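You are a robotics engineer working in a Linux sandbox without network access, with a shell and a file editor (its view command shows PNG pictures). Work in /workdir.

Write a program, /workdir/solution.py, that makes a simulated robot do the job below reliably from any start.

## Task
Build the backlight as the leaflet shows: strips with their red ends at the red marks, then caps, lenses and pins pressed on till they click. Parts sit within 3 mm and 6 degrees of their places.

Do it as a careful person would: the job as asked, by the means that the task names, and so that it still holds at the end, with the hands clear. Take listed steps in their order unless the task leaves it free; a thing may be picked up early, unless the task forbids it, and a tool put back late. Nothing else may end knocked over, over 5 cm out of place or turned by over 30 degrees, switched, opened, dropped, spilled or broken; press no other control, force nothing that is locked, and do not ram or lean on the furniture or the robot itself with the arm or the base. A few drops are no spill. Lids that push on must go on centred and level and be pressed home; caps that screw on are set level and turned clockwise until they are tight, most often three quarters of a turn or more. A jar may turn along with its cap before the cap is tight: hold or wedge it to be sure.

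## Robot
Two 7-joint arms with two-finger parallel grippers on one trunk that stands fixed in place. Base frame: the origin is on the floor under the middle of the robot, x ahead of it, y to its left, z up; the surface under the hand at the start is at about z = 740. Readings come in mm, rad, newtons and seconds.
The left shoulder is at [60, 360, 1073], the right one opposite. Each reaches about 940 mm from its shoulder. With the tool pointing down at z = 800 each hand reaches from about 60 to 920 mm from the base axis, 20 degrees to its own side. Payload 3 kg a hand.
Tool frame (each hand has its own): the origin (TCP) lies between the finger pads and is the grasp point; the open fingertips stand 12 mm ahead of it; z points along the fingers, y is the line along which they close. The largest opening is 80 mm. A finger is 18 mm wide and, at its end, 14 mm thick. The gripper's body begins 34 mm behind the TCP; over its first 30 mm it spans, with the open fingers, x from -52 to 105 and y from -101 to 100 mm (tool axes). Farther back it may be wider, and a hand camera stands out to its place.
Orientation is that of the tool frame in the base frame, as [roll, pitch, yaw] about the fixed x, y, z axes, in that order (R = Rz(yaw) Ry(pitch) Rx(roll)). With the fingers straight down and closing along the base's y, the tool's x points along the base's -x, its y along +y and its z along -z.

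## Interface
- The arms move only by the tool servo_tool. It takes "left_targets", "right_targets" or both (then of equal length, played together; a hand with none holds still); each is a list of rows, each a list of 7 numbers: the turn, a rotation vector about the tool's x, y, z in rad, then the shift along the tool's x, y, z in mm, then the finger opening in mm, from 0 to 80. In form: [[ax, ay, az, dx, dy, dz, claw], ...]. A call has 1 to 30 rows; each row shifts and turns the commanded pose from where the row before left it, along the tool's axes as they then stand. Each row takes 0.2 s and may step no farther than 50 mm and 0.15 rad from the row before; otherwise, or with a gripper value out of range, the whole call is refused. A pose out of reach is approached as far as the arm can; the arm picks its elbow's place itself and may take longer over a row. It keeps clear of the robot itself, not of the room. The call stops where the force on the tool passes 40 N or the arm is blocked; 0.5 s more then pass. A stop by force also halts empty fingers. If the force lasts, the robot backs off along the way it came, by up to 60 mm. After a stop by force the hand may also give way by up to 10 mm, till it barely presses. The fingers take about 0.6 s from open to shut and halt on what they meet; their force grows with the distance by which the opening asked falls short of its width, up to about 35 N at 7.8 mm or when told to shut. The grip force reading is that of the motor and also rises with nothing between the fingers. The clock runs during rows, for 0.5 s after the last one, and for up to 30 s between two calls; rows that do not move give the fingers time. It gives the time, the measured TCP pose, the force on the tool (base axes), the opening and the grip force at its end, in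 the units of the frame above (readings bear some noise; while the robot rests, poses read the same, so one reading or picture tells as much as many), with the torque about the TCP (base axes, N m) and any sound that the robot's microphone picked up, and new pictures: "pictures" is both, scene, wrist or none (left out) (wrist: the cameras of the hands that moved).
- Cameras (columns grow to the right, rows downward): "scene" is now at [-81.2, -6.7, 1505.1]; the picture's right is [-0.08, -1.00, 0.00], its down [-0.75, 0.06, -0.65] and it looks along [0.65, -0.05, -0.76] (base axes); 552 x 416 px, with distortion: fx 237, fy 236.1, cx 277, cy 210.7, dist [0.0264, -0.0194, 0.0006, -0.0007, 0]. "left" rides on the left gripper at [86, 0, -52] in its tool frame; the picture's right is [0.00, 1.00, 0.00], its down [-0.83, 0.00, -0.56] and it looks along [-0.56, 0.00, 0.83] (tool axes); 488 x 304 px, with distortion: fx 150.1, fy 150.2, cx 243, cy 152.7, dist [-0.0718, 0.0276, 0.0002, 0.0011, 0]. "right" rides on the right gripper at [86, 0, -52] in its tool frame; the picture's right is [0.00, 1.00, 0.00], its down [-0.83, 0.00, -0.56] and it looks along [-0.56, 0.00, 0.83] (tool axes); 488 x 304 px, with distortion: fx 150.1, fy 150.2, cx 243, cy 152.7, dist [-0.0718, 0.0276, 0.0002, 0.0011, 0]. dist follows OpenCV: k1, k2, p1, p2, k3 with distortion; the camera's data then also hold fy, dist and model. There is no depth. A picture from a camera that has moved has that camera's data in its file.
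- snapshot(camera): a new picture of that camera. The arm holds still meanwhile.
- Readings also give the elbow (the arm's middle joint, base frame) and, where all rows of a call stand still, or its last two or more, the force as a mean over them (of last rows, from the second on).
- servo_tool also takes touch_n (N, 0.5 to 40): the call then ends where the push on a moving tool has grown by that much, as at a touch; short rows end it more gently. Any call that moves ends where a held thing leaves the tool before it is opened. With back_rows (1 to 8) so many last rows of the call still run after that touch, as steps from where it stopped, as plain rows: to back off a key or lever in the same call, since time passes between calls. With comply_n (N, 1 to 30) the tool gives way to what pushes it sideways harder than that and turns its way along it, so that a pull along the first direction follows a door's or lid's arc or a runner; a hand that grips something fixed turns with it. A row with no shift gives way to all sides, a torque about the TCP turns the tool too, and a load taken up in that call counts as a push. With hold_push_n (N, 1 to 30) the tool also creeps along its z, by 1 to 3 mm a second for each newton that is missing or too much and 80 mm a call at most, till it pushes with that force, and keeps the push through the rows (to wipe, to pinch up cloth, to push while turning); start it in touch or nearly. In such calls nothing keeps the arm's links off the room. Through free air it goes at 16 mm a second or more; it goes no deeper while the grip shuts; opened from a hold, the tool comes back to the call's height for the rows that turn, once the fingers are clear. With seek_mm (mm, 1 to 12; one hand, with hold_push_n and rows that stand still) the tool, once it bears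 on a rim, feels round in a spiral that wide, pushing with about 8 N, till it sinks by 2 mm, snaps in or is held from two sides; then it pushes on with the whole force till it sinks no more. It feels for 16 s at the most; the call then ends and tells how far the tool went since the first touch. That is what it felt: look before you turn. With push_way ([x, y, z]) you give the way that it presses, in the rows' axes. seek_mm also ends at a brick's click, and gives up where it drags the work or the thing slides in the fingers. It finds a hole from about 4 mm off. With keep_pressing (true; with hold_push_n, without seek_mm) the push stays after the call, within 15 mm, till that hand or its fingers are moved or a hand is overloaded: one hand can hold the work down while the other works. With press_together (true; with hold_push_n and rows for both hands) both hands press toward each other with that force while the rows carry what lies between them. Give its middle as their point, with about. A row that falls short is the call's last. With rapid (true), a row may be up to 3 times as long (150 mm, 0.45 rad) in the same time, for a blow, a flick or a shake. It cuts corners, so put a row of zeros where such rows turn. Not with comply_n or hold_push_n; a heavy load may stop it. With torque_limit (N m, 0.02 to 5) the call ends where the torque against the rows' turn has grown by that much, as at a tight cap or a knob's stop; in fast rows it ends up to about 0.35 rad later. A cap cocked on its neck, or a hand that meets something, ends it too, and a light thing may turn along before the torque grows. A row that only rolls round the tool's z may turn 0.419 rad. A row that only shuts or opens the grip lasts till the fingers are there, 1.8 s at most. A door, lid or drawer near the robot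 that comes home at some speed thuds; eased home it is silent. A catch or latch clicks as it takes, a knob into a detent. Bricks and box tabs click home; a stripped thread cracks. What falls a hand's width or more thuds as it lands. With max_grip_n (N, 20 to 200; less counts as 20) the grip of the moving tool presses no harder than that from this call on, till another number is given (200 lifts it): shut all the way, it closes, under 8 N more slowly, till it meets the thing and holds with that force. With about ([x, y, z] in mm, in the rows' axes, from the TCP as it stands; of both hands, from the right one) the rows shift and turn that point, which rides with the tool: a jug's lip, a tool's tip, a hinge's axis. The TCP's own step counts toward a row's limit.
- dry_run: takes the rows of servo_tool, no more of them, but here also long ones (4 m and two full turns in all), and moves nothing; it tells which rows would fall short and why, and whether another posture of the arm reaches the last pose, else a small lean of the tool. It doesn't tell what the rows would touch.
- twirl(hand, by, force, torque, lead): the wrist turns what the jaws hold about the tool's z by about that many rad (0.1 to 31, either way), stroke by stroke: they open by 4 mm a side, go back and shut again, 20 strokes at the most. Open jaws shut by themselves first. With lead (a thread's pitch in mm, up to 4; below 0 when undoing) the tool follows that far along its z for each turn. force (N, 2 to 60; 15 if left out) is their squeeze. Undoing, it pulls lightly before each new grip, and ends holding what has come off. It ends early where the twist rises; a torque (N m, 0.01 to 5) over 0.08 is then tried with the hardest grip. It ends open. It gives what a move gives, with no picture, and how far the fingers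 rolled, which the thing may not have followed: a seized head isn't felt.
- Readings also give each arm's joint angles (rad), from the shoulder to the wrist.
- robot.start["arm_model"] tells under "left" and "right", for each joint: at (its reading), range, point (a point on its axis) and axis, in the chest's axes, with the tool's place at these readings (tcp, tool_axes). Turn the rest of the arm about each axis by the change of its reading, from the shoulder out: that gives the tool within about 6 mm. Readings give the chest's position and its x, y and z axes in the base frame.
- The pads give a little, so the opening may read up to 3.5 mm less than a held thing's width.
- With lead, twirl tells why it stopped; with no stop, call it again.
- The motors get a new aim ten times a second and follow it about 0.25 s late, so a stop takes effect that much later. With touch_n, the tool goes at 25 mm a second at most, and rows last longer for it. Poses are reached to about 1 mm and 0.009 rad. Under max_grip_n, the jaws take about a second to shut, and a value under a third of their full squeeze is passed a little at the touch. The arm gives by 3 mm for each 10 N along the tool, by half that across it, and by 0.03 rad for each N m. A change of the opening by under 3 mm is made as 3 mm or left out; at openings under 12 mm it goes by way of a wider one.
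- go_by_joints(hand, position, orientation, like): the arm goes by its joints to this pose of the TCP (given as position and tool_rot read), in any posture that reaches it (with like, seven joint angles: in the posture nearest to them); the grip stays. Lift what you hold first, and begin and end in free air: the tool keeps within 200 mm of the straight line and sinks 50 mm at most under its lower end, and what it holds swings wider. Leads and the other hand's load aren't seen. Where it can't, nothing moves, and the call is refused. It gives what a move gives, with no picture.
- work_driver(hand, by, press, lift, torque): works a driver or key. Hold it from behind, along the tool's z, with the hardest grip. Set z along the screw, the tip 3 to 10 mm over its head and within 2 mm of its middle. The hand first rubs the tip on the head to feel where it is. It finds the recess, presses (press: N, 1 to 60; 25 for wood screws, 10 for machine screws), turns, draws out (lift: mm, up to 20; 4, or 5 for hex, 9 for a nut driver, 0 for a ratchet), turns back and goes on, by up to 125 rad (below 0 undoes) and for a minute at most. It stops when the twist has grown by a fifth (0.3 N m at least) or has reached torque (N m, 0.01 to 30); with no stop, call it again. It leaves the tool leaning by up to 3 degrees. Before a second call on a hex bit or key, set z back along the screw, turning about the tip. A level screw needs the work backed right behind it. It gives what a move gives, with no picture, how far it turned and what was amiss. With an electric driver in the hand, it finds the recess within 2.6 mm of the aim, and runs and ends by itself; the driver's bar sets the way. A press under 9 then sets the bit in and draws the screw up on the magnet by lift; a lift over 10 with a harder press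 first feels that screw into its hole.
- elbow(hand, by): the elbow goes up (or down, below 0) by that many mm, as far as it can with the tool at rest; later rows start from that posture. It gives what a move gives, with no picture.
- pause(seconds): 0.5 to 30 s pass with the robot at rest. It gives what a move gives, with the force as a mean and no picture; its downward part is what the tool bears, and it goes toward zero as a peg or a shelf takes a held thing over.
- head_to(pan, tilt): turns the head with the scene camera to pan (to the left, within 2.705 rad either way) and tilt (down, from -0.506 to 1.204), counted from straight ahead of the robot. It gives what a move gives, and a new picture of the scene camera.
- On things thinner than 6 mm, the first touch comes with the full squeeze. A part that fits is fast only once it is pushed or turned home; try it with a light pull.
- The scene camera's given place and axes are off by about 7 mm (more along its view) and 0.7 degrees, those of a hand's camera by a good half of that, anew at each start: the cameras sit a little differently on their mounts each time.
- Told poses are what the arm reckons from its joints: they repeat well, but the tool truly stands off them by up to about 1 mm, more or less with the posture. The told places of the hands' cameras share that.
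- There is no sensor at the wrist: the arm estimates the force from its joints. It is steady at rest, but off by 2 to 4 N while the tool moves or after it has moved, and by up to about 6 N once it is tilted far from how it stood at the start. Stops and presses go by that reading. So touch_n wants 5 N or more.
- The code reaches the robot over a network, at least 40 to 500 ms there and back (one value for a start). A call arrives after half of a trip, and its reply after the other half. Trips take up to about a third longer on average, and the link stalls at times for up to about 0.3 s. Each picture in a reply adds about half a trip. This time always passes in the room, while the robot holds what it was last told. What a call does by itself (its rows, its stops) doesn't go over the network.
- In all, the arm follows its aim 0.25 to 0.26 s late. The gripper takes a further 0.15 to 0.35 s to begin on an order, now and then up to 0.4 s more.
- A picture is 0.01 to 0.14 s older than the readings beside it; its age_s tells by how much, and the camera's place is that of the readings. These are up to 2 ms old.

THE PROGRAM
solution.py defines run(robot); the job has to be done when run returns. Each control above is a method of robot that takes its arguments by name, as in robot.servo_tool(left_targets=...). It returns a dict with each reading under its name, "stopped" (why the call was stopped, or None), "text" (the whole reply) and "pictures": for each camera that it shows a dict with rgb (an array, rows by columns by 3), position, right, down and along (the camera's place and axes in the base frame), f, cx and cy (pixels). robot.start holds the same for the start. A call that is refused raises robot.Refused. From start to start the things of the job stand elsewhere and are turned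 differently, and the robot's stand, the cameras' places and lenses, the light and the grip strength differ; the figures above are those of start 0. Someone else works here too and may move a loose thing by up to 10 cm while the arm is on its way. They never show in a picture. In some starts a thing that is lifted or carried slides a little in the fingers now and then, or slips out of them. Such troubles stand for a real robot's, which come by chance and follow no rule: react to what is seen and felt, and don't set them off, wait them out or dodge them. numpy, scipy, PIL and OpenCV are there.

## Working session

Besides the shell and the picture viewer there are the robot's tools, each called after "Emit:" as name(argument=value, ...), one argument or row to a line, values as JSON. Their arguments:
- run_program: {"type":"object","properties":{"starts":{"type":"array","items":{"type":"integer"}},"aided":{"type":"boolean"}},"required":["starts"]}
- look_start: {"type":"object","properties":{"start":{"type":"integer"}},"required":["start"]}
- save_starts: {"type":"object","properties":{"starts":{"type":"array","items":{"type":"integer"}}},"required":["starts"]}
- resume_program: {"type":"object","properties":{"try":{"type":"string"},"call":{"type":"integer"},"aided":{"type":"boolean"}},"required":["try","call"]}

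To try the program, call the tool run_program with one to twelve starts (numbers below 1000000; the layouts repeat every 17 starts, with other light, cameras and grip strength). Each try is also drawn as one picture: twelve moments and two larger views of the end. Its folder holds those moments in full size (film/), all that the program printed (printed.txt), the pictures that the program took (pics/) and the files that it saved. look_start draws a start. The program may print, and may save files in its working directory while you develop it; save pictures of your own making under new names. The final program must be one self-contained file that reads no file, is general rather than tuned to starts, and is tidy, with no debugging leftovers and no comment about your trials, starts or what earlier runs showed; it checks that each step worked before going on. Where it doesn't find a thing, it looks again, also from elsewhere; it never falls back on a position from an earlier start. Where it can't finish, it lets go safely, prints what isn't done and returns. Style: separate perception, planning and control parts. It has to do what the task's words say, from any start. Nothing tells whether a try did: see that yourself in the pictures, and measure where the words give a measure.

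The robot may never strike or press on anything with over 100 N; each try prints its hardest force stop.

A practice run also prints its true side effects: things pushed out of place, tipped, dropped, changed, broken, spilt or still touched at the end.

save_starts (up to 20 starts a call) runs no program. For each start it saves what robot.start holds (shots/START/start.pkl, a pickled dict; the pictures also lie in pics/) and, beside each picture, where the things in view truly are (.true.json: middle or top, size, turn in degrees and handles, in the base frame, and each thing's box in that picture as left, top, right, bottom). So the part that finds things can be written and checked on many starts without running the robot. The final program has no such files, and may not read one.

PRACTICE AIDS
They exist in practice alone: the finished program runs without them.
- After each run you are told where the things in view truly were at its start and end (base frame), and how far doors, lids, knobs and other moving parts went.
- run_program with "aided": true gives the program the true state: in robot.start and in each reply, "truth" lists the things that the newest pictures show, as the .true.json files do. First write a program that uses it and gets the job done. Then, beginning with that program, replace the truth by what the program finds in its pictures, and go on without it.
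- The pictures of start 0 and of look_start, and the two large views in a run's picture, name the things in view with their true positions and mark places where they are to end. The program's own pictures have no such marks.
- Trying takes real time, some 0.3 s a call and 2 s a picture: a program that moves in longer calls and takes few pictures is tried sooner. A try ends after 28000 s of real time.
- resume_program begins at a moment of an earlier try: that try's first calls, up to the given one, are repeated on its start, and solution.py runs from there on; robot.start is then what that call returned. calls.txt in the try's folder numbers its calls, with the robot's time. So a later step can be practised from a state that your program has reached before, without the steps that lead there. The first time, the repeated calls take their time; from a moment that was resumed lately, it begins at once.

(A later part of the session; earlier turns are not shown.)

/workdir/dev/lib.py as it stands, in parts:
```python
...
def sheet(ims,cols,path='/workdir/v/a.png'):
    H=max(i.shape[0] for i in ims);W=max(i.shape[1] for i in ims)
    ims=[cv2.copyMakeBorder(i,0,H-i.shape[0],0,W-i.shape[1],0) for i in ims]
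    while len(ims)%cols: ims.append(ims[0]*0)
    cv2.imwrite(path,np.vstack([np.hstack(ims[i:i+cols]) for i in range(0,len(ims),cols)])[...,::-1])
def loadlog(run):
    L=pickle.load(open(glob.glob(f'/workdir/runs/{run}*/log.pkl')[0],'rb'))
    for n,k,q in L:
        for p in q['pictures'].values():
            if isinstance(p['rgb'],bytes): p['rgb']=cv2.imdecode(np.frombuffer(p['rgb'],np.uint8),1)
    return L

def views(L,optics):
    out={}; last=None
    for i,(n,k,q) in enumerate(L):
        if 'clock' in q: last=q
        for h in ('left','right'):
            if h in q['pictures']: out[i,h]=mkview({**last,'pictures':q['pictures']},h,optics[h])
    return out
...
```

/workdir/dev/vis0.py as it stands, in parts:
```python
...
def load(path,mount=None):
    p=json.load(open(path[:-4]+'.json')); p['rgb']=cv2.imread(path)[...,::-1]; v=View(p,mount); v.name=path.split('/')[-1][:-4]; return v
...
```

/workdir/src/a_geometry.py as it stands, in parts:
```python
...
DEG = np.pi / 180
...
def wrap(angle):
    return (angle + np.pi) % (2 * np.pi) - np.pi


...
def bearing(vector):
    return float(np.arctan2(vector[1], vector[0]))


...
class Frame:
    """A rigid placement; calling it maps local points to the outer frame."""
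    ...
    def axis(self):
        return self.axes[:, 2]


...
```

Emit:
run_program(
  starts=[0,4,5,6,7,8,9,10,11,12,13,15],
  aided=true,
)

```text
start 0: the program ran to its end; ended at 62 s after 19 calls; force stops 0; side effects: none; picture: runs/011_start0/film.png
truly, at the start (base frame, mm): backlight chassis middle [563.0, -34.0, 750.0], turned 17.0 degrees; diode strip middle [673.0, -222.0, 762.0], turned 0.0 degrees; diode strip middle [673.0, -272.0, 762.0], turned 0.0 degrees; diode strip middle [673.0, -322.0, 762.0], turned 0.0 degrees; retaining cap middle [761.0, -405.0, 757.0], turned -107.0 degrees; retaining cap middle [805.0, -533.0, 745.0], turned -76.0 degrees; retaining cap middle [707.0, -400.0, 757.0], turned -1.0 degrees; retaining cap middle [614.0, -530.0, 745.0], turned -27.0 degrees; retaining cap middle [496.0, -370.0, 745.0], turned 28.0 degrees; retaining cap middle [562.0, -460.0, 745.0], turned -83.0 degrees; diode lens middle [690.0, 357.0, 744.0], turned -50.0 degrees; diode lens middle [791.0, 376.0, 744.0], turned -75.0 degrees; diode lens middle [805.0, 232.0, 744.0], turned 5.0 degrees; diode lens middle [746.0, 380.0, 744.0], turned 30.0 degrees; diode lens middle [701.0, 270.0, 756.0], turned -90.0 degrees; diode lens middle [701.0, 228.0, 756.0], turned -90.0 degrees
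truly, at the end (base frame, mm): backlight chassis middle [563.0, -34.0, 750.0], turned 17.0 degrees; diode strip middle [673.0, -222.0, 762.0], turned 0.0 degrees; diode strip middle [673.0, -272.0, 762.0], turned 0.0 degrees; diode strip middle [673.0, -322.0, 762.0], turned 0.0 degrees; retaining cap middle [496.0, -370.0, 745.0], turned 28.0 degrees; retaining cap middle [562.0, -460.0, 745.0], turned -83.0 degrees; diode lens middle [690.0, 357.0, 744.0], turned -50.0 degrees; diode lens middle [791.0, 376.0, 744.0], turned -75.0 degrees; diode lens middle [805.0, 232.0, 744.0], turned 5.0 degrees; diode lens middle [746.0, 380.0, 744.0], turned 30.0 degrees; diode lens middle [701.0, 270.0, 756.0], turned -90.0 degrees; diode lens middle [701.0, 228.0, 756.0], turned -90.0 degrees; diode lens middle [535.0, 255.0, 744.0], turned 78.0 degrees; diode lens middle [655.0, 270.0, 756.0], turned -90.0 degrees; diode lens middle [653.0, 159.0, 744.0], turned 153.0 degrees; support pin middle [470.0, 288.0, 746.0], turned 25.0 degrees
left (array([563.28, -33.48, 740.84]), 16.855473444863733) [ 0.65 -0.54  1.72] [-0.47  0.18 -0.37] [1.02 0.99 0.98]
right (array([562.86, -33.71, 739.32]), 16.73423959198473) [3.58 0.36 5.31] [ 0.25  0.94 -1.06] [1.01 0.99 1.  ]
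{'support pin': 2, 'diode lens': 9, 'diode strip': 3, 'backlight chassis': 1, 'strip rest': 1, 'leaflet': 2, 'cap board': 1, 'lens holder': 1, 'retaining cap': 6}
wall 155 calls 19

start 4: the program ran to its end; ended at 66 s after 21 calls; force stops 0; side effects: none; picture: runs/011_start4/film.png
truly, at the start (base frame, mm): backlight chassis middle [641.0, -55.0, 750.0], turned -96.0 degrees; diode strip middle [759.0, -277.0, 762.0], turned -3.0 degrees; diode strip middle [756.0, -326.0, 762.0], turned -3.0 degrees; diode strip middle [754.0, -376.0, 762.0], turned -3.0 degrees; retaining cap middle [710.0, -454.0, 757.0], turned -90.0 degrees; retaining cap middle [808.0, -478.0, 745.0], turned -37.0 degrees; retaining cap middle [648.0, -458.0, 757.0], turned -77.0 degrees; diode lens middle [803.0, 15.0, 744.0], turned -84.0 degrees; diode lens middle [731.0, 262.0, 756.0], turned 22.0 degrees; diode lens middle [751.0, 220.0, 756.0], turned -90.0 degrees; diode lens middle [751.0, 178.0, 756.0], turned -90.0 degrees; diode lens middle [655.0, 342.0, 744.0], turned 80.0 degrees; diode lens middle [705.0, 220.0, 756.0], turned -90.0 degrees; diode lens middle [688.0, 181.0, 756.0], turned 127.0 degrees; support pin middle [507.0, 190.0, 746.0], turned 108.0 degrees; support pin middle [485.0, 110.0, 746.0], turned -25.0 degrees
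truly, at the end (base frame, mm): backlight chassis middle [641.0, -55.0, 750.0], turned -96.0 degrees; diode strip middle [759.0, -277.0, 762.0], turned -3.0 degrees; diode strip middle [756.0, -326.0, 762.0], turned -3.0 degrees; diode strip middle [754.0, -376.0, 762.0], turned -3.0 degrees; diode lens middle [845.0, 276.0, 744.0], turned -173.0 degrees; diode lens middle [849.0, 229.0, 744.0], turned 32.0 degrees; diode lens middle [803.0, 15.0, 744.0], turned -84.0 degrees; diode lens middle [731.0, 262.0, 756.0], turned 22.0 degrees; diode lens middle [751.0, 220.0, 756.0], turned -90.0 degrees; diode lens middle [751.0, 178.0, 756.0], turned -90.0 degrees; diode lens middle [655.0, 342.0, 744.0], turned 80.0 degrees; diode lens middle [705.0, 220.0, 756.0], turned -90.0 degrees; diode lens middle [688.0, 181.0, 756.0], turned 127.0 degrees; support pin middle [507.0, 190.0, 746.0], turned 108.0 degrees; support pin middle [485.0, 110.0, 746.0], turned -25.0 degrees; cap board middle [710.0, -474.0, 746.0], turned -90.0 degrees
left (array([640.91, -53.12, 738.79]), -95.62665407672071) [ 2.19  2.4  -7.35] [-0.4   0.38 -0.01] [0.99 0.99 1.02]
right (array([641.23, -54.23, 739.99]), -95.73388431570586) [3.01 2.2  1.75] [-0.57  0.89 -0.12] [0.98 0.99 1.03]
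  [20] 62.4  R17 [836.7, -472.9, 819.2] F[0.2, -1.0, 0.2] op26.3/0.0 {'pictures': 'wrist'} right hand out of reach, approached as far as the arm can: row 7 (row 7: the arm is stretched; short by 1.0 mm and 0.07 rad)
{'lens holder': 1, 'diode strip': 3, 'leaflet': 1, 'strip rest': 1, 'diode lens': 9, 'cap board': 1, 'backlight chassis': 1, 'support pin': 2, 'retaining cap': 6}
wall 169 calls 21

start 5: the program ran to its end; ended at 65 s after 20 calls; force stops 0; side effects: none; picture: runs/011_start5/film.png
truly, at the start (base frame, mm): backlight chassis middle [614.0, -8.0, 750.0], turned -93.0 degrees; diode strip middle [731.0, -236.0, 762.0], turned 0.0 degrees; diode strip middle [731.0, -286.0, 762.0], turned 0.0 degrees; diode strip middle [731.0, -336.0, 762.0], turned 0.0 degrees; retaining cap middle [830.0, -478.0, 745.0], turned 90.0 degrees; retaining cap middle [557.0, -383.0, 757.0], turned -162.0 degrees; retaining cap middle [786.0, -482.0, 745.0], turned 99.0 degrees; retaining cap middle [494.0, -384.0, 757.0], turned -96.0 degrees; diode lens middle [804.0, 295.0, 744.0], turned -111.0 degrees; diode lens middle [742.0, 299.0, 756.0], turned -91.0 degrees; diode lens middle [758.0, 23.0, 744.0], turned -90.0 degrees; diode lens middle [697.0, 342.0, 756.0], turned -91.0 degrees; diode lens middle [696.0, 300.0, 756.0], turned -91.0 degrees; diode lens middle [683.0, 238.0, 756.0], turned 58.0 degrees; diode lens middle [651.0, 343.0, 756.0], turned -91.0 degrees; diode lens middle [650.0, 301.0, 756.0], turned -91.0 degrees
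truly, at the end (base frame, mm): backlight chassis middle [614.0, -8.0, 750.0], turned -93.0 degrees; diode strip middle [731.0, -236.0, 762.0], turned 0.0 degrees; diode strip middle [731.0, -286.0, 762.0], turned 0.0 degrees; diode strip middle [731.0, -336.0, 762.0], turned 0.0 degrees; retaining cap middle [557.0, -383.0, 757.0], turned -162.0 degrees; retaining cap middle [494.0, -384.0, 757.0], turned -96.0 degrees; diode lens middle [804.0, 295.0, 744.0], turned -111.0 degrees; diode lens middle [742.0, 299.0, 756.0], turned -91.0 degrees; diode lens middle [758.0, 23.0, 744.0], turned -90.0 degrees; diode lens middle [696.0, 300.0, 756.0], turned -91.0 degrees; diode lens middle [683.0, 238.0, 756.0], turned 58.0 degrees; diode lens middle [609.0, 265.0, 756.0], turned -96.0 degrees; support pin middle [457.0, 221.0, 746.0], turned 22.0 degrees; support pin middle [442.0, 76.0, 746.0], turned -161.0 degrees; cap board middle [537.0, -409.0, 746.0], turned -96.0 degrees; lens holder middle [673.0, 300.0, 746.0], turned -91.0 degrees
no chassis
left (array([614.98,  -8.12, 739.8 ]), -93.40743306447578) [-2.51 -3.18  5.87] [-0.98 -0.63 -0.28] [1.03 0.99 0.98]
right (array([614.27,  -9.08, 738.72]), -93.51488279669466) [-0.33  0.26  2.77] [ 0.47 -0.82  0.7 ] [1.11 0.98 0.93]
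{'leaflet': 1, 'diode lens': 9, 'backlight chassis': 1, 'diode strip': 3, 'cap board': 1, 'retaining cap': 6, 'support pin': 2, 'lens holder': 1, 'strip rest': 1}
wall 172 calls 20

start 6: the program ran to its end; ended at 58 s after 20 calls; force stops 0; side effects: none; picture: runs/011_start6/film.png
truly, at the start (base frame, mm): backlight chassis middle [570.0, -6.0, 750.0], turned -28.0 degrees; diode strip middle [661.0, -217.0, 762.0], turned 2.0 degrees; diode strip middle [663.0, -267.0, 762.0], turned 2.0 degrees; diode strip middle [664.0, -317.0, 762.0], turned 2.0 degrees; retaining cap middle [681.0, -411.0, 757.0], turned 95.0 degrees; retaining cap middle [641.0, -386.0, 757.0], turned -81.0 degrees; retaining cap middle [773.0, -410.0, 745.0], turned -158.0 degrees; retaining cap middle [555.0, -381.0, 745.0], turned -51.0 degrees; retaining cap middle [509.0, -473.0, 745.0], turned 121.0 degrees; diode lens middle [796.0, 302.0, 744.0], turned -43.0 degrees; diode lens middle [815.0, 237.0, 744.0], turned -47.0 degrees; diode lens middle [799.0, 369.0, 744.0], turned 139.0 degrees; diode lens middle [701.0, 270.0, 756.0], turned -90.0 degrees; diode lens middle [701.0, 228.0, 756.0], turned -90.0 degrees; diode lens middle [622.0, 404.0, 744.0], turned 61.0 degrees; diode lens middle [655.0, 270.0, 756.0], turned -90.0 degrees
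truly, at the end (base frame, mm): backlight chassis middle [570.0, -6.0, 750.0], turned -28.0 degrees; diode strip middle [661.0, -217.0, 762.0], turned 2.0 degrees; diode strip middle [663.0, -267.0, 762.0], turned 2.0 degrees; diode strip middle [664.0, -317.0, 762.0], turned 2.0 degrees; retaining cap middle [555.0, -381.0, 745.0], turned -51.0 degrees; retaining cap middle [509.0, -473.0, 745.0], turned 121.0 degrees; diode lens middle [796.0, 302.0, 744.0], turned -43.0 degrees; diode lens middle [815.0, 237.0, 744.0], turned -47.0 degrees; diode lens middle [799.0, 369.0, 744.0], turned 139.0 degrees; diode lens middle [701.0, 270.0, 756.0], turned -90.0 degrees; diode lens middle [701.0, 228.0, 756.0], turned -90.0 degrees; diode lens middle [622.0, 404.0, 744.0], turned 61.0 degrees; diode lens middle [655.0, 270.0, 756.0], turned -90.0 degrees; diode lens middle [640.0, 215.0, 756.0], turned 2.0 degrees; support pin middle [613.0, 341.0, 749.0], turned 84.0 degrees; support pin middle [493.0, 221.0, 746.0], turned 75.0 degrees
left (array([569.63,  -5.13, 738.74]), -27.513421975528303) [ 0.72  3.94 -3.22] [ 0.36 -0.1   0.36] [1.02 1.   0.98]
right (array([569.54,  -6.01, 738.82]), -27.559164836033155) [ 1.24  1.88 -0.38] [-0.21 -0.42 -1.05] [1.04 1.   0.97]
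{'leaflet': 1, 'retaining cap': 6, 'backlight chassis': 1, 'diode strip': 3, 'diode lens': 9, 'support pin': 2, 'cap board': 1, 'lens holder': 1, 'strip rest': 1}
wall 150 calls 20

start 7: the program ran to its end; ended at 61 s after 18 calls; force stops 0; side effects: none; picture: runs/011_start7/film.png
truly, at the start (base frame, mm): backlight chassis middle [532.0, -157.0, 750.0], turned 174.0 degrees; diode strip middle [720.0, -326.0, 762.0], turned -1.0 degrees; diode strip middle [719.0, -376.0, 762.0], turned -1.0 degrees; diode strip middle [718.0, -426.0, 762.0], turned -1.0 degrees; retaining cap middle [650.0, -583.0, 745.0], turned -80.0 degrees; retaining cap middle [672.0, -480.0, 757.0], turned -92.0 degrees; retaining cap middle [656.0, -527.0, 757.0], turned 124.0 degrees; retaining cap middle [531.0, -484.0, 745.0], turned -86.0 degrees; retaining cap middle [527.0, -570.0, 745.0], turned -66.0 degrees; diode lens middle [819.0, 230.0, 744.0], turned 129.0 degrees; diode lens middle [734.0, 216.0, 756.0], turned 18.0 degrees; diode lens middle [748.0, 15.0, 744.0], turned -62.0 degrees; diode lens middle [681.0, 293.0, 744.0], turned -52.0 degrees; diode lens middle [692.0, 196.0, 756.0], turned -92.0 degrees; diode lens middle [691.0, 154.0, 756.0], turned -92.0 degrees; diode lens middle [666.0, 247.0, 756.0], turned -168.0 degrees
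truly, at the end (base frame, mm): backlight chassis middle [532.0, -157.0, 750.0], turned 174.0 degrees; diode strip middle [720.0, -326.0, 762.0], turned -1.0 degrees; diode strip middle [719.0, -376.0, 762.0], turned -1.0 degrees; diode strip middle [718.0, -426.0, 762.0], turned -1.0 degrees; retaining cap middle [531.0, -484.0, 745.0], turned -86.0 degrees; retaining cap middle [527.0, -570.0, 745.0], turned -66.0 degrees; diode lens middle [819.0, 230.0, 744.0], turned 129.0 degrees; diode lens middle [734.0, 216.0, 756.0], turned 18.0 degrees; diode lens middle [748.0, 15.0, 744.0], turned -62.0 degrees; diode lens middle [681.0, 293.0, 744.0], turned -52.0 degrees; diode lens middle [692.0, 196.0, 756.0], turned -92.0 degrees; diode lens middle [691.0, 154.0, 756.0], turned -92.0 degrees; diode lens middle [666.0, 247.0, 756.0], turned -168.0 degrees; diode lens middle [640.0, 210.0, 756.0], turned 156.0 degrees; diode lens middle [685.0, 93.0, 744.0], turned -4.0 degrees; support pin middle [618.0, 274.0, 748.0], turned 59.0 degrees
  [8] 25.8  L14 [575.6, -177.5, 822.6] F[2.3, 0.6, 0.7] op79.9/0.0 {'pictures': 'wrist'} left hand out of reach, approached as far as the arm can: row 10 (row 10: the arm would meet the other arm; short by 3.0 mm and 0.122 rad)
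  [9] 27.1  L9 [575.4, -177.5, 822.3] F[2.1, 1.0, 0.5] op79.9/0.0 {'pictures': 'wrist'} left hand out of reach, approached as far as the arm can: row 1 (row 1: the arm would meet the other arm; short by 12.0 mm and 0.122 rad)
left (array([ 531.85, -155.73,  739.76]), 174.11871772083046) [ 2.54 -0.78 -5.47] [-0.45 -1.03 -0.1 ] [0.99 1.   1.01]
right (array([ 532.13, -157.16,  739.62]), 174.09656815608378) [ 1.59 -0.98  8.97] [-0.01  0.22  0.65] [1.03 0.99 0.98]
{'lens holder': 1, 'diode lens': 9, 'diode strip': 3, 'cap board': 1, 'retaining cap': 6, 'strip rest': 1, 'backlight chassis': 1, 'support pin': 2}
wall 161 calls 18

start 8: the program ran to its end; ended at 55 s after 20 calls; force stops 0; side effects: none; picture: runs/011_start8/film.png
truly, at the start (base frame, mm): backlight chassis middle [620.0, 20.0, 750.0], turned 8.0 degrees; diode strip middle [576.0, -161.0, 762.0], turned 4.0 degrees; diode strip middle [579.0, -211.0, 762.0], turned 4.0 degrees; diode strip middle [582.0, -261.0, 762.0], turned 4.0 degrees; retaining cap middle [718.0, -337.0, 745.0], turned 169.0 degrees; retaining cap middle [684.0, -421.0, 745.0], turned -143.0 degrees; retaining cap middle [596.0, -358.0, 757.0], turned -123.0 degrees; retaining cap middle [586.0, -403.0, 757.0], turned 148.0 degrees; retaining cap middle [558.0, -333.0, 757.0], turned -123.0 degrees; retaining cap middle [533.0, -484.0, 745.0], turned -155.0 degrees; diode lens middle [644.0, 436.0, 744.0], turned -24.0 degrees; diode lens middle [766.0, 267.0, 756.0], turned -87.0 degrees; diode lens middle [768.0, 225.0, 756.0], turned -87.0 degrees; diode lens middle [717.0, 306.0, 756.0], turned -87.0 degrees; diode lens middle [720.0, 264.0, 756.0], turned -87.0 degrees; diode lens middle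 [722.0, 222.0, 756.0], turned -87.0 degrees
truly, at the end (base frame, mm): backlight chassis middle [620.0, 20.0, 750.0], turned 8.0 degrees; diode strip middle [576.0, -161.0, 762.0], turned 4.0 degrees; diode strip middle [579.0, -211.0, 762.0], turned 4.0 degrees; diode strip middle [582.0, -261.0, 762.0], turned 4.0 degrees; retaining cap middle [596.0, -358.0, 757.0], turned -123.0 degrees; retaining cap middle [586.0, -403.0, 757.0], turned 148.0 degrees; retaining cap middle [558.0, -333.0, 757.0], turned -123.0 degrees; retaining cap middle [533.0, -484.0, 745.0], turned -155.0 degrees; diode lens middle [644.0, 436.0, 744.0], turned -24.0 degrees; diode lens middle [766.0, 267.0, 756.0], turned -87.0 degrees; diode lens middle [768.0, 225.0, 756.0], turned -87.0 degrees; diode lens middle [717.0, 306.0, 756.0], turned -87.0 degrees; diode lens middle [720.0, 264.0, 756.0], turned -87.0 degrees; diode lens middle [722.0, 222.0, 756.0], turned -87.0 degrees; diode lens middle [690.0, 399.0, 744.0], turned -40.0 degrees; diode lens middle [674.0, 261.0, 756.0], turned -87.0 degrees
left (array([620.42,  19.78, 739.47]), 8.262874159417638) [ 4.87  2.37 -6.47] [ 0.19 -0.76 -0.68] [1.01 0.99 1.  ]
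right (array([619.49,  20.67, 738.59]), 8.141250307992996) [2.17 0.61 5.07] [ 0.02 -0.13 -0.04] [0.95 1.   1.05]
{'diode strip': 3, 'cap board': 1, 'leaflet': 1, 'backlight chassis': 1, 'lens holder': 1, 'support pin': 2, 'diode lens': 9, 'retaining cap': 6, 'strip rest': 1}
wall 151 calls 20

start 9: the program ran to its end; ended at 54 s after 18 calls; force stops 0; side effects: none; picture: runs/011_start9/film.png
truly, at the start (base frame, mm): backlight chassis middle [608.0, -80.0, 750.0], turned 2.0 degrees; diode strip middle [552.0, -246.0, 762.0], turned 3.0 degrees; diode strip middle [555.0, -296.0, 762.0], turned 3.0 degrees; diode strip middle [557.0, -346.0, 762.0], turned 3.0 degrees; retaining cap middle [794.0, -422.0, 757.0], turned -69.0 degrees; retaining cap middle [729.0, -563.0, 745.0], turned 30.0 degrees; retaining cap middle [748.0, -409.0, 757.0], turned -118.0 degrees; retaining cap middle [540.0, -561.0, 745.0], turned -18.0 degrees; retaining cap middle [514.0, -433.0, 745.0], turned -12.0 degrees; retaining cap middle [537.0, -476.0, 745.0], turned 26.0 degrees; diode lens middle [764.0, 347.0, 744.0], turned -152.0 degrees; diode lens middle [747.0, 220.0, 756.0], turned -90.0 degrees; diode lens middle [737.0, 110.0, 744.0], turned -56.0 degrees; diode lens middle [701.0, 262.0, 756.0], turned -90.0 degrees; diode lens middle [701.0, 220.0, 756.0], turned -90.0 degrees; diode lens middle [723.0, 163.0, 756.0], turned -121.0 degrees
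truly, at the end (base frame, mm): backlight chassis middle [608.0, -80.0, 750.0], turned 2.0 degrees; diode strip middle [552.0, -246.0, 762.0], turned 3.0 degrees; diode strip middle [555.0, -296.0, 762.0], turned 3.0 degrees; diode strip middle [557.0, -346.0, 762.0], turned 3.0 degrees; retaining cap middle [540.0, -561.0, 745.0], turned -18.0 degrees; retaining cap middle [514.0, -433.0, 745.0], turned -12.0 degrees; retaining cap middle [537.0, -476.0, 745.0], turned 26.0 degrees; diode lens middle [764.0, 347.0, 744.0], turned -152.0 degrees; diode lens middle [747.0, 220.0, 756.0], turned -90.0 degrees; diode lens middle [737.0, 110.0, 744.0], turned -56.0 degrees; diode lens middle [701.0, 262.0, 756.0], turned -90.0 degrees; diode lens middle [701.0, 220.0, 756.0], turned -90.0 degrees; diode lens middle [723.0, 163.0, 756.0], turned -121.0 degrees; diode lens middle [796.0, 181.0, 744.0], turned -94.0 degrees; diode lens middle [655.0, 220.0, 756.0], turned -90.0 degrees; diode lens middle [572.0, 77.0, 744.0], turned -107.0 degrees
left (array([607.54, -79.14, 739.55]), 2.022806177128037) [ 2.   -1.01  1.25] [-0.34  0.53 -0.01] [1. 1. 1.]
right (array([608.07, -79.89, 738.94]), 2.018380527786693) [-0.03  1.84  2.81] [-0.02  0.8   0.02] [1.04 0.99 0.97]
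{'diode strip': 3, 'leaflet': 1, 'diode lens': 9, 'support pin': 2, 'retaining cap': 6, 'strip rest': 1, 'backlight chassis': 1}
wall 152 calls 18

start 10: the program ran to its end; ended at 61 s after 21 calls; force stops 0; side effects: none; picture: runs/011_start10/film.png
truly, at the start (base frame, mm): backlight chassis middle [654.0, 39.0, 750.0], turned -27.0 degrees; diode strip middle [694.0, -176.0, 762.0], turned -1.0 degrees; diode strip middle [693.0, -226.0, 762.0], turned -1.0 degrees; diode strip middle [691.0, -276.0, 762.0], turned -1.0 degrees; retaining cap middle [694.0, -368.0, 745.0], turned 104.0 degrees; retaining cap middle [708.0, -432.0, 745.0], turned -139.0 degrees; diode lens middle [639.0, 487.0, 744.0], turned 137.0 degrees; diode lens middle [759.0, 346.0, 756.0], turned 160.0 degrees; diode lens middle [775.0, 272.0, 756.0], turned -89.0 degrees; diode lens middle [747.0, 473.0, 744.0], turned 90.0 degrees; diode lens middle [728.0, 313.0, 756.0], turned -89.0 degrees; diode lens middle [729.0, 271.0, 756.0], turned -89.0 degrees; diode lens middle [664.0, 400.0, 744.0], turned -175.0 degrees; diode lens middle [633.0, 343.0, 756.0], turned 168.0 degrees; diode lens middle [683.0, 271.0, 756.0], turned -89.0 degrees; support pin middle [659.0, 438.0, 746.0], turned 110.0 degrees
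truly, at the end (base frame, mm): backlight chassis middle [654.0, 39.0, 750.0], turned -27.0 degrees; diode strip middle [694.0, -176.0, 762.0], turned -1.0 degrees; diode strip middle [693.0, -226.0, 762.0], turned -1.0 degrees; diode strip middle [691.0, -276.0, 762.0], turned -1.0 degrees; diode lens middle [639.0, 487.0, 744.0], turned 137.0 degrees; diode lens middle [759.0, 346.0, 756.0], turned 160.0 degrees; diode lens middle [775.0, 272.0, 756.0], turned -89.0 degrees; diode lens middle [728.0, 313.0, 756.0], turned -89.0 degrees; diode lens middle [729.0, 271.0, 756.0], turned -89.0 degrees; diode lens middle [683.0, 271.0, 756.0], turned -89.0 degrees; support pin middle [438.0, 260.0, 746.0], turned 61.0 degrees; lens holder middle [705.0, 313.0, 746.0], turned -89.0 degrees; strip rest middle [693.0, -226.0, 749.0], turned -91.0 degrees
left (array([653.36,  40.02, 738.81]), -26.915210940790104) [-3.31  5.01 -6.29] [ 0.15 -0.35  0.83] [1.01 1.   0.99]
right (array([653.22,  38.71, 738.45]), -27.034848466376026) [1.83 4.48 3.6 ] [-0.19 -0.73 -0.2 ] [0.99 1.   1.02]
{'retaining cap': 6, 'diode lens': 9, 'strip rest': 1, 'support pin': 2, 'lens holder': 1, 'diode strip': 3, 'backlight chassis': 1, 'leaflet': 1, 'cap board': 1}
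wall 174 calls 21

start 11: the program ran to its end; ended at 39 s after 18 calls; force stops 1, the hardest at 40 N; side effects: none; picture: runs/011_start11/film.png
truly, at the start (base frame, mm): backlight chassis middle [636.0, -151.0, 750.0], turned 173.0 degrees; diode strip middle [662.0, -314.0, 762.0], turned 3.0 degrees; diode strip middle [665.0, -364.0, 762.0], turned 3.0 degrees; diode strip middle [667.0, -414.0, 762.0], turned 3.0 degrees; retaining cap middle [770.0, -489.0, 745.0], turned -142.0 degrees; retaining cap middle [549.0, -490.0, 745.0], turned 25.0 degrees; retaining cap middle [542.0, -597.0, 745.0], turned -127.0 degrees; diode lens middle [815.0, 257.0, 756.0], turned -100.0 degrees; diode lens middle [805.0, 218.0, 756.0], turned -79.0 degrees; diode lens middle [714.0, 93.0, 744.0], turned -90.0 degrees; diode lens middle [752.0, 251.0, 756.0], turned -79.0 degrees; diode lens middle [757.0, 160.0, 756.0], turned -133.0 degrees; diode lens middle [762.0, 11.0, 744.0], turned -23.0 degrees; diode lens middle [707.0, 242.0, 756.0], turned -79.0 degrees; diode lens middle [714.0, 201.0, 756.0], turned -79.0 degrees; diode lens middle [707.0, 33.0, 744.0], turned 176.0 degrees
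truly, at the end (base frame, mm): backlight chassis middle [636.0, -151.0, 750.0], turned 173.0 degrees; diode strip middle [662.0, -314.0, 762.0], turned 3.0 degrees; diode strip middle [665.0, -364.0, 762.0], turned 3.0 degrees; diode strip middle [667.0, -414.0, 762.0], turned 3.0 degrees; retaining cap middle [711.0, -580.0, 745.0], turned 1.0 degrees; retaining cap middle [770.0, -489.0, 745.0], turned -142.0 degrees; retaining cap middle [706.0, -610.0, 745.0], turned 16.0 degrees; retaining cap middle [549.0, -490.0, 745.0], turned 25.0 degrees; diode lens middle [762.0, 11.0, 744.0], turned -23.0 degrees; support pin middle [553.0, 64.0, 746.0], turned -111.0 degrees; support pin middle [477.0, 64.0, 746.0], turned 25.0 degrees; strip rest middle [665.0, -364.0, 749.0], turned -87.0 degrees; leaflet middle [975.0, -141.0, 873.0], turned -92.0 degrees; cap board middle [668.0, -505.0, 746.0], turned -90.0 degrees; lens holder middle [737.0, 205.0, 746.0], turned -79.0 degrees
8.4, 823.4] F[0.6, -1.1, -0.6] op25.8/0.0 {'pictures': 'wrist'} left hand out of reach, approached as far as the arm can: row 2 (row 2: joint 7 at its end (1 is at the shoulder); short by 21.0 mm and 0.14 rad)
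  [12] 28.9  L30 [663.5, -148.3, 823.3] F[0.6, -1.2, -0.6] op25.8/0.1  left hand out of reach, approached as far as the arm can: row 2 (row 2: joint 7 at its end (1 is at the shoulder); short by 8.0 mm and 0.14 rad)
  [13] None snapshot {'camera': 'left'} taken
  [14] 31.1  L16 [663.6, -147.9, 841.1] F[0.6, -0.7, -1.9] op80.0/0.1  left hand out of reach, approached as far as the arm can: row 1 (row 1: joint 7 at its end (1 is at the shoulder); short by 22.0 mm and 0.0 rad)
  [15] 32.7  R9 [533.5, -319.5, 937.4] F[0.0, 1.9, 0.0] op80.0/0.1 {'pictures': 'wrist'} right hand out of reach, approached as far as the arm can: row 3 (row 3: the arm would meet the other arm; short by 48.0 mm and 0.052 rad)
  [16] 35.1  R9 [620.5, -256.2, 888.0] F[-0.4, 1.7, 1.2] op80.0/0.1 {'pictures': 'wrist'} stops so far: 1, the hardest at 40 N | stopped in row 5 (right hand): the force on the tool passed its limit at 40 N (the readings are from after the stop) (hand on the other arm); the commanded pose is now the measured one
  [17] 38.3  R7 [651.1, -232.5, 868.4] F[-12.2, -22.9, 10.2] op80.0/0.1 {'pictures': 'wrist'} right hand out of reach, approached as far as the arm can: row 2 (row 2: the arm would meet the other arm; short by 25.0 mm and 0.087 rad) | stops so far: 1, the hardest at 40 N
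Traceback (most recent call last):
  File "solution.py", line 769, in run
    try: experiment(rec)
         ~~~~~~~~~~^^^^^
  File "solution.py", line 844, in experiment
    if p: V[h].append(a.look(p)); note()
                      ~~~~~~^^^
  File "solution.py", line 729, in look
    self.move(*route, rest=self.SETTLING_ROWS, pictures="wrist", **options)
    ~~~~~~~~~^^^^^^^^^^^^^^^^^^^^^^^^^^^^^^^^^^^^^^^^^^^^^^^^^^^^^^^^^^^^^^
  File "solution.py", line 720, in move
    self.reading = self.robot.servo_tool(**{f"{self.side}_targets": rows}, **options)
                   ~~~~~~~~~~~~~~~~~~~~~^^^^^^^^^^^^^^^^^^^^^^^^^^^^^^^^^^^^^^^^^^^^^
  File "solution.py", line 754, in call
    r=f(**k); s.n+=1; s._keep(name,k,r)
Refused: row 1 steps farther than a row can; nothing moved

wall 108 calls 17

start 12: the program ran to its end; ended at 67 s after 21 calls; force stops 0; side effects: none; picture: runs/011_start12/film.png
truly, at the start (base frame, mm): backlight chassis middle [583.0, 1.0, 750.0], turned -18.0 degrees; diode strip middle [675.0, -199.0, 762.0], turned 8.0 degrees; diode strip middle [682.0, -249.0, 762.0], turned 8.0 degrees; diode strip middle [689.0, -298.0, 762.0], turned 8.0 degrees; retaining cap middle [761.0, -368.0, 757.0], turned -90.0 degrees; retaining cap middle [761.0, -408.0, 757.0], turned -90.0 degrees; retaining cap middle [491.0, -371.0, 745.0], turned -7.0 degrees; retaining cap middle [695.0, -460.0, 745.0], turned -45.0 degrees; retaining cap middle [489.0, -275.0, 745.0], turned -44.0 degrees; diode lens middle [760.0, 326.0, 756.0], turned -8.0 degrees; diode lens middle [594.0, 388.0, 744.0], turned -62.0 degrees; diode lens middle [741.0, 263.0, 756.0], turned 142.0 degrees; diode lens middle [701.0, 228.0, 756.0],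 turned -90.0 degrees; diode lens middle [635.0, 349.0, 744.0], turned -103.0 degrees; diode lens middle [655.0, 270.0, 756.0], turned -90.0 degrees; diode lens middle [595.0, 179.0, 744.0], turned 95.0 degrees
truly, at the end (base frame, mm): backlight chassis middle [583.0, 1.0, 750.0], turned -18.0 degrees; diode strip middle [675.0, -199.0, 762.0], turned 8.0 degrees; diode strip middle [682.0, -249.0, 762.0], turned 8.0 degrees; diode strip middle [689.0, -298.0, 762.0], turned 8.0 degrees; retaining cap middle [491.0, -371.0, 745.0], turned -7.0 degrees; retaining cap middle [489.0, -275.0, 745.0], turned -44.0 degrees; retaining cap middle [569.0, -468.0, 745.0], turned 154.0 degrees; diode lens middle [760.0, 326.0, 756.0], turned -8.0 degrees; diode lens middle [804.0, 261.0, 744.0], turned -90.0 degrees; diode lens middle [594.0, 388.0, 744.0], turned -62.0 degrees; diode lens middle [741.0, 263.0, 756.0], turned 142.0 degrees; diode lens middle [701.0, 228.0, 756.0], turned -90.0 degrees; diode lens middle [635.0, 349.0, 744.0], turned -103.0 degrees; diode lens middle [655.0, 270.0, 756.0], turned -90.0 degrees; diode lens middle [595.0, 179.0, 744.0], turned 95.0 degrees; support pin middle [505.0, 242.0, 746.0], turned -110.0 degrees
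left (array([582.33,  -2.68, 734.33]), -18.11170813233044) [-2.44  1.58  8.85] [-0.02 -0.07 -0.52] [0.99 0.99 1.01]
right (array([582.39,   0.56, 738.88]), -18.247966614963243) [ 2.95 -3.05 -5.87] [0.69 0.7  1.33] [1.02 0.98 0.99]
{'diode lens': 9, 'support pin': 2, 'retaining cap': 6, 'cap board': 1, 'backlight chassis': 1, 'lens holder': 1, 'diode strip': 3, 'strip rest': 1, 'leaflet': 1}
wall 186 calls 21

start 13: the program ran to its end; ended at 65 s after 21 calls; force stops 0; side effects: none; picture: runs/011_start13/film.png
truly, at the start (base frame, mm): backlight chassis middle [619.0, -9.0, 750.0], turned -93.0 degrees; diode strip middle [673.0, -221.0, 762.0], turned 1.0 degrees; diode strip middle [674.0, -271.0, 762.0], turned 1.0 degrees; diode strip middle [674.0, -321.0, 762.0], turned 1.0 degrees; retaining cap middle [850.0, -342.0, 745.0], turned 48.0 degrees; retaining cap middle [507.0, -369.0, 745.0], turned 114.0 degrees; retaining cap middle [477.0, -415.0, 745.0], turned -33.0 degrees; diode lens middle [808.0, 371.0, 744.0], turned 24.0 degrees; diode lens middle [780.0, 173.0, 744.0], turned 18.0 degrees; diode lens middle [797.0, 213.0, 744.0], turned -106.0 degrees; diode lens middle [769.0, 428.0, 744.0], turned -131.0 degrees; diode lens middle [701.0, 270.0, 756.0], turned -90.0 degrees; diode lens middle [723.0, 176.0, 744.0], turned -95.0 degrees; diode lens middle [555.0, 249.0, 744.0], turned -135.0 degrees; diode lens middle [655.0, 270.0, 756.0], turned -90.0 degrees; diode lens middle [655.0, 228.0, 756.0], turned -90.0 degrees
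truly, at the end (base frame, mm): backlight chassis middle [619.0, -9.0, 750.0], turned -93.0 degrees; diode strip middle [673.0, -221.0, 762.0], turned 1.0 degrees; diode strip middle [674.0, -271.0, 762.0], turned 1.0 degrees; diode strip middle [674.0, -321.0, 762.0], turned 1.0 degrees; retaining cap middle [507.0, -369.0, 745.0], turned 114.0 degrees; retaining cap middle [477.0, -415.0, 745.0], turned -33.0 degrees; diode lens middle [808.0, 371.0, 744.0], turned 24.0 degrees; diode lens middle [780.0, 173.0, 744.0], turned 18.0 degrees; diode lens middle [797.0, 213.0, 744.0], turned -106.0 degrees; diode lens middle [769.0, 428.0, 744.0], turned -131.0 degrees; diode lens middle [701.0, 270.0, 756.0], turned -90.0 degrees; diode lens middle [555.0, 249.0, 744.0], turned -135.0 degrees; diode lens middle [655.0, 270.0, 756.0], turned -90.0 degrees; diode lens middle [655.0, 228.0, 756.0], turned -90.0 degrees; support pin middle [471.0, 206.0, 746.0], turned 76.0 degrees; cap board middle [668.0, -405.0, 746.0], turned -90.0 degrees
no chassis
left (array([620.01,  -9.01, 739.48]), -92.80821206928647) [-2.91  3.42  1.85] [-0.25  0.26 -0.57] [1.12 0.98 0.92]
right (array([619.39,  -9.65, 738.3 ]), -92.81167146205561) [-0.42  3.06  1.77] [0.04 0.54 0.39] [1.   0.99 1.01]
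{'diode lens': 9, 'backlight chassis': 1, 'cap board': 1, 'diode strip': 3, 'retaining cap': 6, 'leaflet': 1, 'strip rest': 1, 'lens holder': 1, 'support pin': 2}
wall 163 calls 21

start 15: the program ran to its end; ended at 59 s after 20 calls; force stops 0; side effects: none; picture: runs/011_start15/film.png
truly, at the start (base frame, mm): backlight chassis middle [612.0, 7.0, 750.0], turned -91.0 degrees; diode strip middle [693.0, -229.0, 762.0], turned -2.0 degrees; diode strip middle [691.0, -279.0, 762.0], turned -2.0 degrees; diode strip middle [689.0, -329.0, 762.0], turned -2.0 degrees; retaining cap middle [719.0, -396.0, 757.0], turned -86.0 degrees; retaining cap middle [815.0, -485.0, 745.0], turned -98.0 degrees; retaining cap middle [674.0, -399.0, 757.0], turned -86.0 degrees; retaining cap middle [779.0, -423.0, 745.0], turned -147.0 degrees; retaining cap middle [560.0, -368.0, 745.0], turned 63.0 degrees; retaining cap middle [501.0, -400.0, 745.0], turned -80.0 degrees; diode lens middle [747.0, 270.0, 756.0], turned -90.0 degrees; diode lens middle [793.0, 198.0, 744.0], turned -104.0 degrees; diode lens middle [701.0, 312.0, 756.0], turned -90.0 degrees; diode lens middle [701.0, 270.0, 756.0], turned -90.0 degrees; diode lens middle [701.0, 228.0, 756.0], turned -90.0 degrees; diode lens middle [693.0, 404.0, 744.0], turned -153.0 degrees
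truly, at the end (base frame, mm): backlight chassis middle [612.0, 7.0, 750.0], turned -91.0 degrees; diode strip middle [693.0, -229.0, 762.0], turned -2.0 degrees; diode strip middle [691.0, -279.0, 762.0], turned -2.0 degrees; diode strip middle [689.0, -329.0, 762.0], turned -2.0 degrees; retaining cap middle [560.0, -368.0, 745.0], turned 63.0 degrees; retaining cap middle [501.0, -400.0, 745.0], turned -80.0 degrees; diode lens middle [747.0, 270.0, 756.0], turned -90.0 degrees; diode lens middle [793.0, 198.0, 744.0], turned -104.0 degrees; diode lens middle [701.0, 312.0, 756.0], turned -90.0 degrees; diode lens middle [701.0, 270.0, 756.0], turned -90.0 degrees; diode lens middle [701.0, 228.0, 756.0], turned -90.0 degrees; diode lens middle [626.0, 209.0, 756.0], turned -134.0 degrees; support pin middle [412.0, 287.0, 746.0], turned 154.0 degrees; cap board middle [676.0, -419.0, 746.0], turned -86.0 degrees; lens holder middle [678.0, 270.0, 746.0], turned -90.0 degrees; strip rest middle [691.0, -279.0, 749.0], turned -92.0 degrees
left (array([611.03,   6.64, 740.01]), -90.98585509945998) [  0.01   2.91 -10.34] [-0.44  0.62  0.16] [1.02 0.98 1.  ]
right (array([611.75,   6.85, 738.68]), -91.05294817099977) [-0.82  4.49  0.47] [-0.61  0.06  0.73] [1.01 0.99 1.  ]
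{'support pin': 2, 'diode strip': 3, 'diode lens': 9, 'strip rest': 1, 'cap board': 1, 'retaining cap': 6, 'leaflet': 1, 'backlight chassis': 1, 'lens holder': 1}
wall 167 calls 20
```

```bash
cd /workdir && cat > /tmp/q.py <<'E'
import sys; sys.path.insert(0,'/workdir/dev')
from lib import *
L=loadlog('011_start11')
for i,(n,k,q) in enumerate(L[:13]):
    for h in ('left','right'):
        if h+'_targets' in k:
            t=Frame(q[h+'_position'],Rotation.from_euler('xyz',q[h+'_tool_rot']).as_matrix())
            print(i,h,len(k[h+'_targets']),q['clock'],t.origin,'yaw',round(wrap(bearing(t.axes[:,1])-np.pi/2)/DEG),'tilt',round(np.arccos(-t.axis[2])/DEG),q[h+'_joint angles'],q.get(h+' hand out of reach, approached as far as the arm can',''))
print('time per row:')
for run in ('010_start16','011_start12'):
  L=loadlog(run); c=0
  for i,(n,k,q) in enumerate(L):
    for h in ('left','right'):
        if h+'_targets' in k: print(h[0],len(k[h+'_targets']),round(q['clock']-c-.2*len(k[h+'_targets']),1),end=' | '); c=q['clock']
  print()
E
python3 /tmp/q.py
cat > dev/plans.py <<'E'
import sys; sys.path.insert(0,'/workdir/dev')
from lib import *
def data(s):
    run=[r for r in glob.glob(f'/workdir/runs/01[01]_start{s}') ][0]
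    L=loadlog(run.split('/')[-1]+'/../'+run.split('/')[-1]) if 0 else None
    L=pickle.load(open(run+'/log.pkl','rb'))
    for n,k,q in L:
        for p in q['pictures'].values(): p['rgb']=cv2.imdecode(np.frombuffer(p['rgb'],np.uint8),1)
    cal,things=pickle.load(open(run+'/cal.pkl','rb'))
    return L,cal,things,views(L,{h:cal[h][0] for h in cal})
if __name__=='__main__':
    ims=[]
    for s in map(int,sys.argv[1:]):
        L,cal,things,V=data(s)
        ims+=[V[k].rgb.astype(np.uint8)[::-1,::-1][:,50:-50] for k in ((1,'left'),(2,'left'),(3,'right'),(4,'right'))]
    sheet(ims,4)
E
python3 dev/plans.py 5 13 16 14
```

```text
1 left 9 2.5 [725.  400.5 943.4] yaw 0 tilt 18 [-0.049, 0.691, -0.01, 1.339, -0.012, 1.422, -0.058] 
2 left 8 5.1 [485.4 399.9 943.4] yaw 0 tilt 18 [-0.059, 0.0, -0.024, 2.382, -0.03, 1.07, -0.07] 
3 right 8 7.6 [ 725.3 -399.6  943.6] yaw 0 tilt 18 [-0.03, 0.693, -0.035, 1.337, 0.0, 1.424, -0.063] 
4 right 8 10.2 [ 485.2 -400.1  943.7] yaw 0 tilt 18 [-0.033, 0.0, -0.051, 2.381, -0.031, 1.075, -0.068] 
5 left 15 14.6 [ 609.9 -132.8  920.5] yaw -42 tilt 10 [0.567, 0.925, 0.284, 1.035, -0.227, 1.384, 0.094] 
6 left 19 19.3 [ 705.6 -134.9  825.5] yaw 88 tilt 25 [0.52, 1.082, 0.129, 1.093, 0.377, 0.777, 1.864] 
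7 left 20 21.1 [ 702.5 -138.8  822.3] yaw 61 tilt 18 [0.55, 1.396, 0.157, 0.464, 0.162, 1.26, 1.597] row 4 (row 4: the arm is stretched; short by 2.0 mm and 0.07 rad)
8 left 30 22.2 [ 702.  -137.4  822.5] yaw 60 tilt 18 [0.55, 1.412, 0.159, 0.433, 0.159, 1.281, 1.583] row 1 (row 1: the arm is stretched; short by 2.0 mm and 0.122 rad)
10 left 25 25.6 [ 663.1 -149.6  823.6] yaw 115 tilt 20 [1.379, 1.384, -1.171, 1.281, 1.588, 1.063, 2.07] row 8 (row 8: joint 7 at its end (1 is at the shoulder); short by 6.0 mm and 0.14 rad)
11 left 23 27.6 [ 663.5 -148.4  823.4] yaw 116 tilt 20 [1.372, 1.36, -1.14, 1.288, 1.559, 1.038, 2.068] row 2 (row 2: joint 7 at its end (1 is at the shoulder); short by 21.0 mm and 0.14 rad)
12 left 30 28.9 [ 663.5 -148.3  823.3] yaw 116 tilt 20 [1.372, 1.36, -1.14, 1.286, 1.559, 1.038, 2.068] row 2 (row 2: joint 7 at its end (1 is at the shoulder); short by 8.0 mm and 0.14 rad)
time per row:
l 7 0.8 | l 8 1.1 | r 9 1.1 | r 8 1.2 | l 13 1.6 | l 12 1.2 | l 12 1.1 | l 14 1.1 | l 6 1.1 | l 20 2.2 | l 10 1.1 | l 10 1.1 | l 8 1.1 | l 7 1.2 | r 13 1.0 | r 16 1.1 | r 16 1.7 | r 23 -2.5 | r 17 -1.8 | r 13 1.4 | r 11 1.2 | 
l 9 0.7 | l 8 0.9 | r 10 1.0 | r 8 1.0 | l 12 1.3 | l 8 1.0 | l 9 1.0 | l 14 0.9 | l 11 1.0 | l 14 1.8 | l 11 0.9 | l 10 1.0 | l 7 0.9 | l 8 1.7 | r 12 0.7 | r 8 0.9 | r 9 0.9 | r 14 1.0 | r 11 0.9 | r 14 1.7 | r 10 1.8 | 
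```

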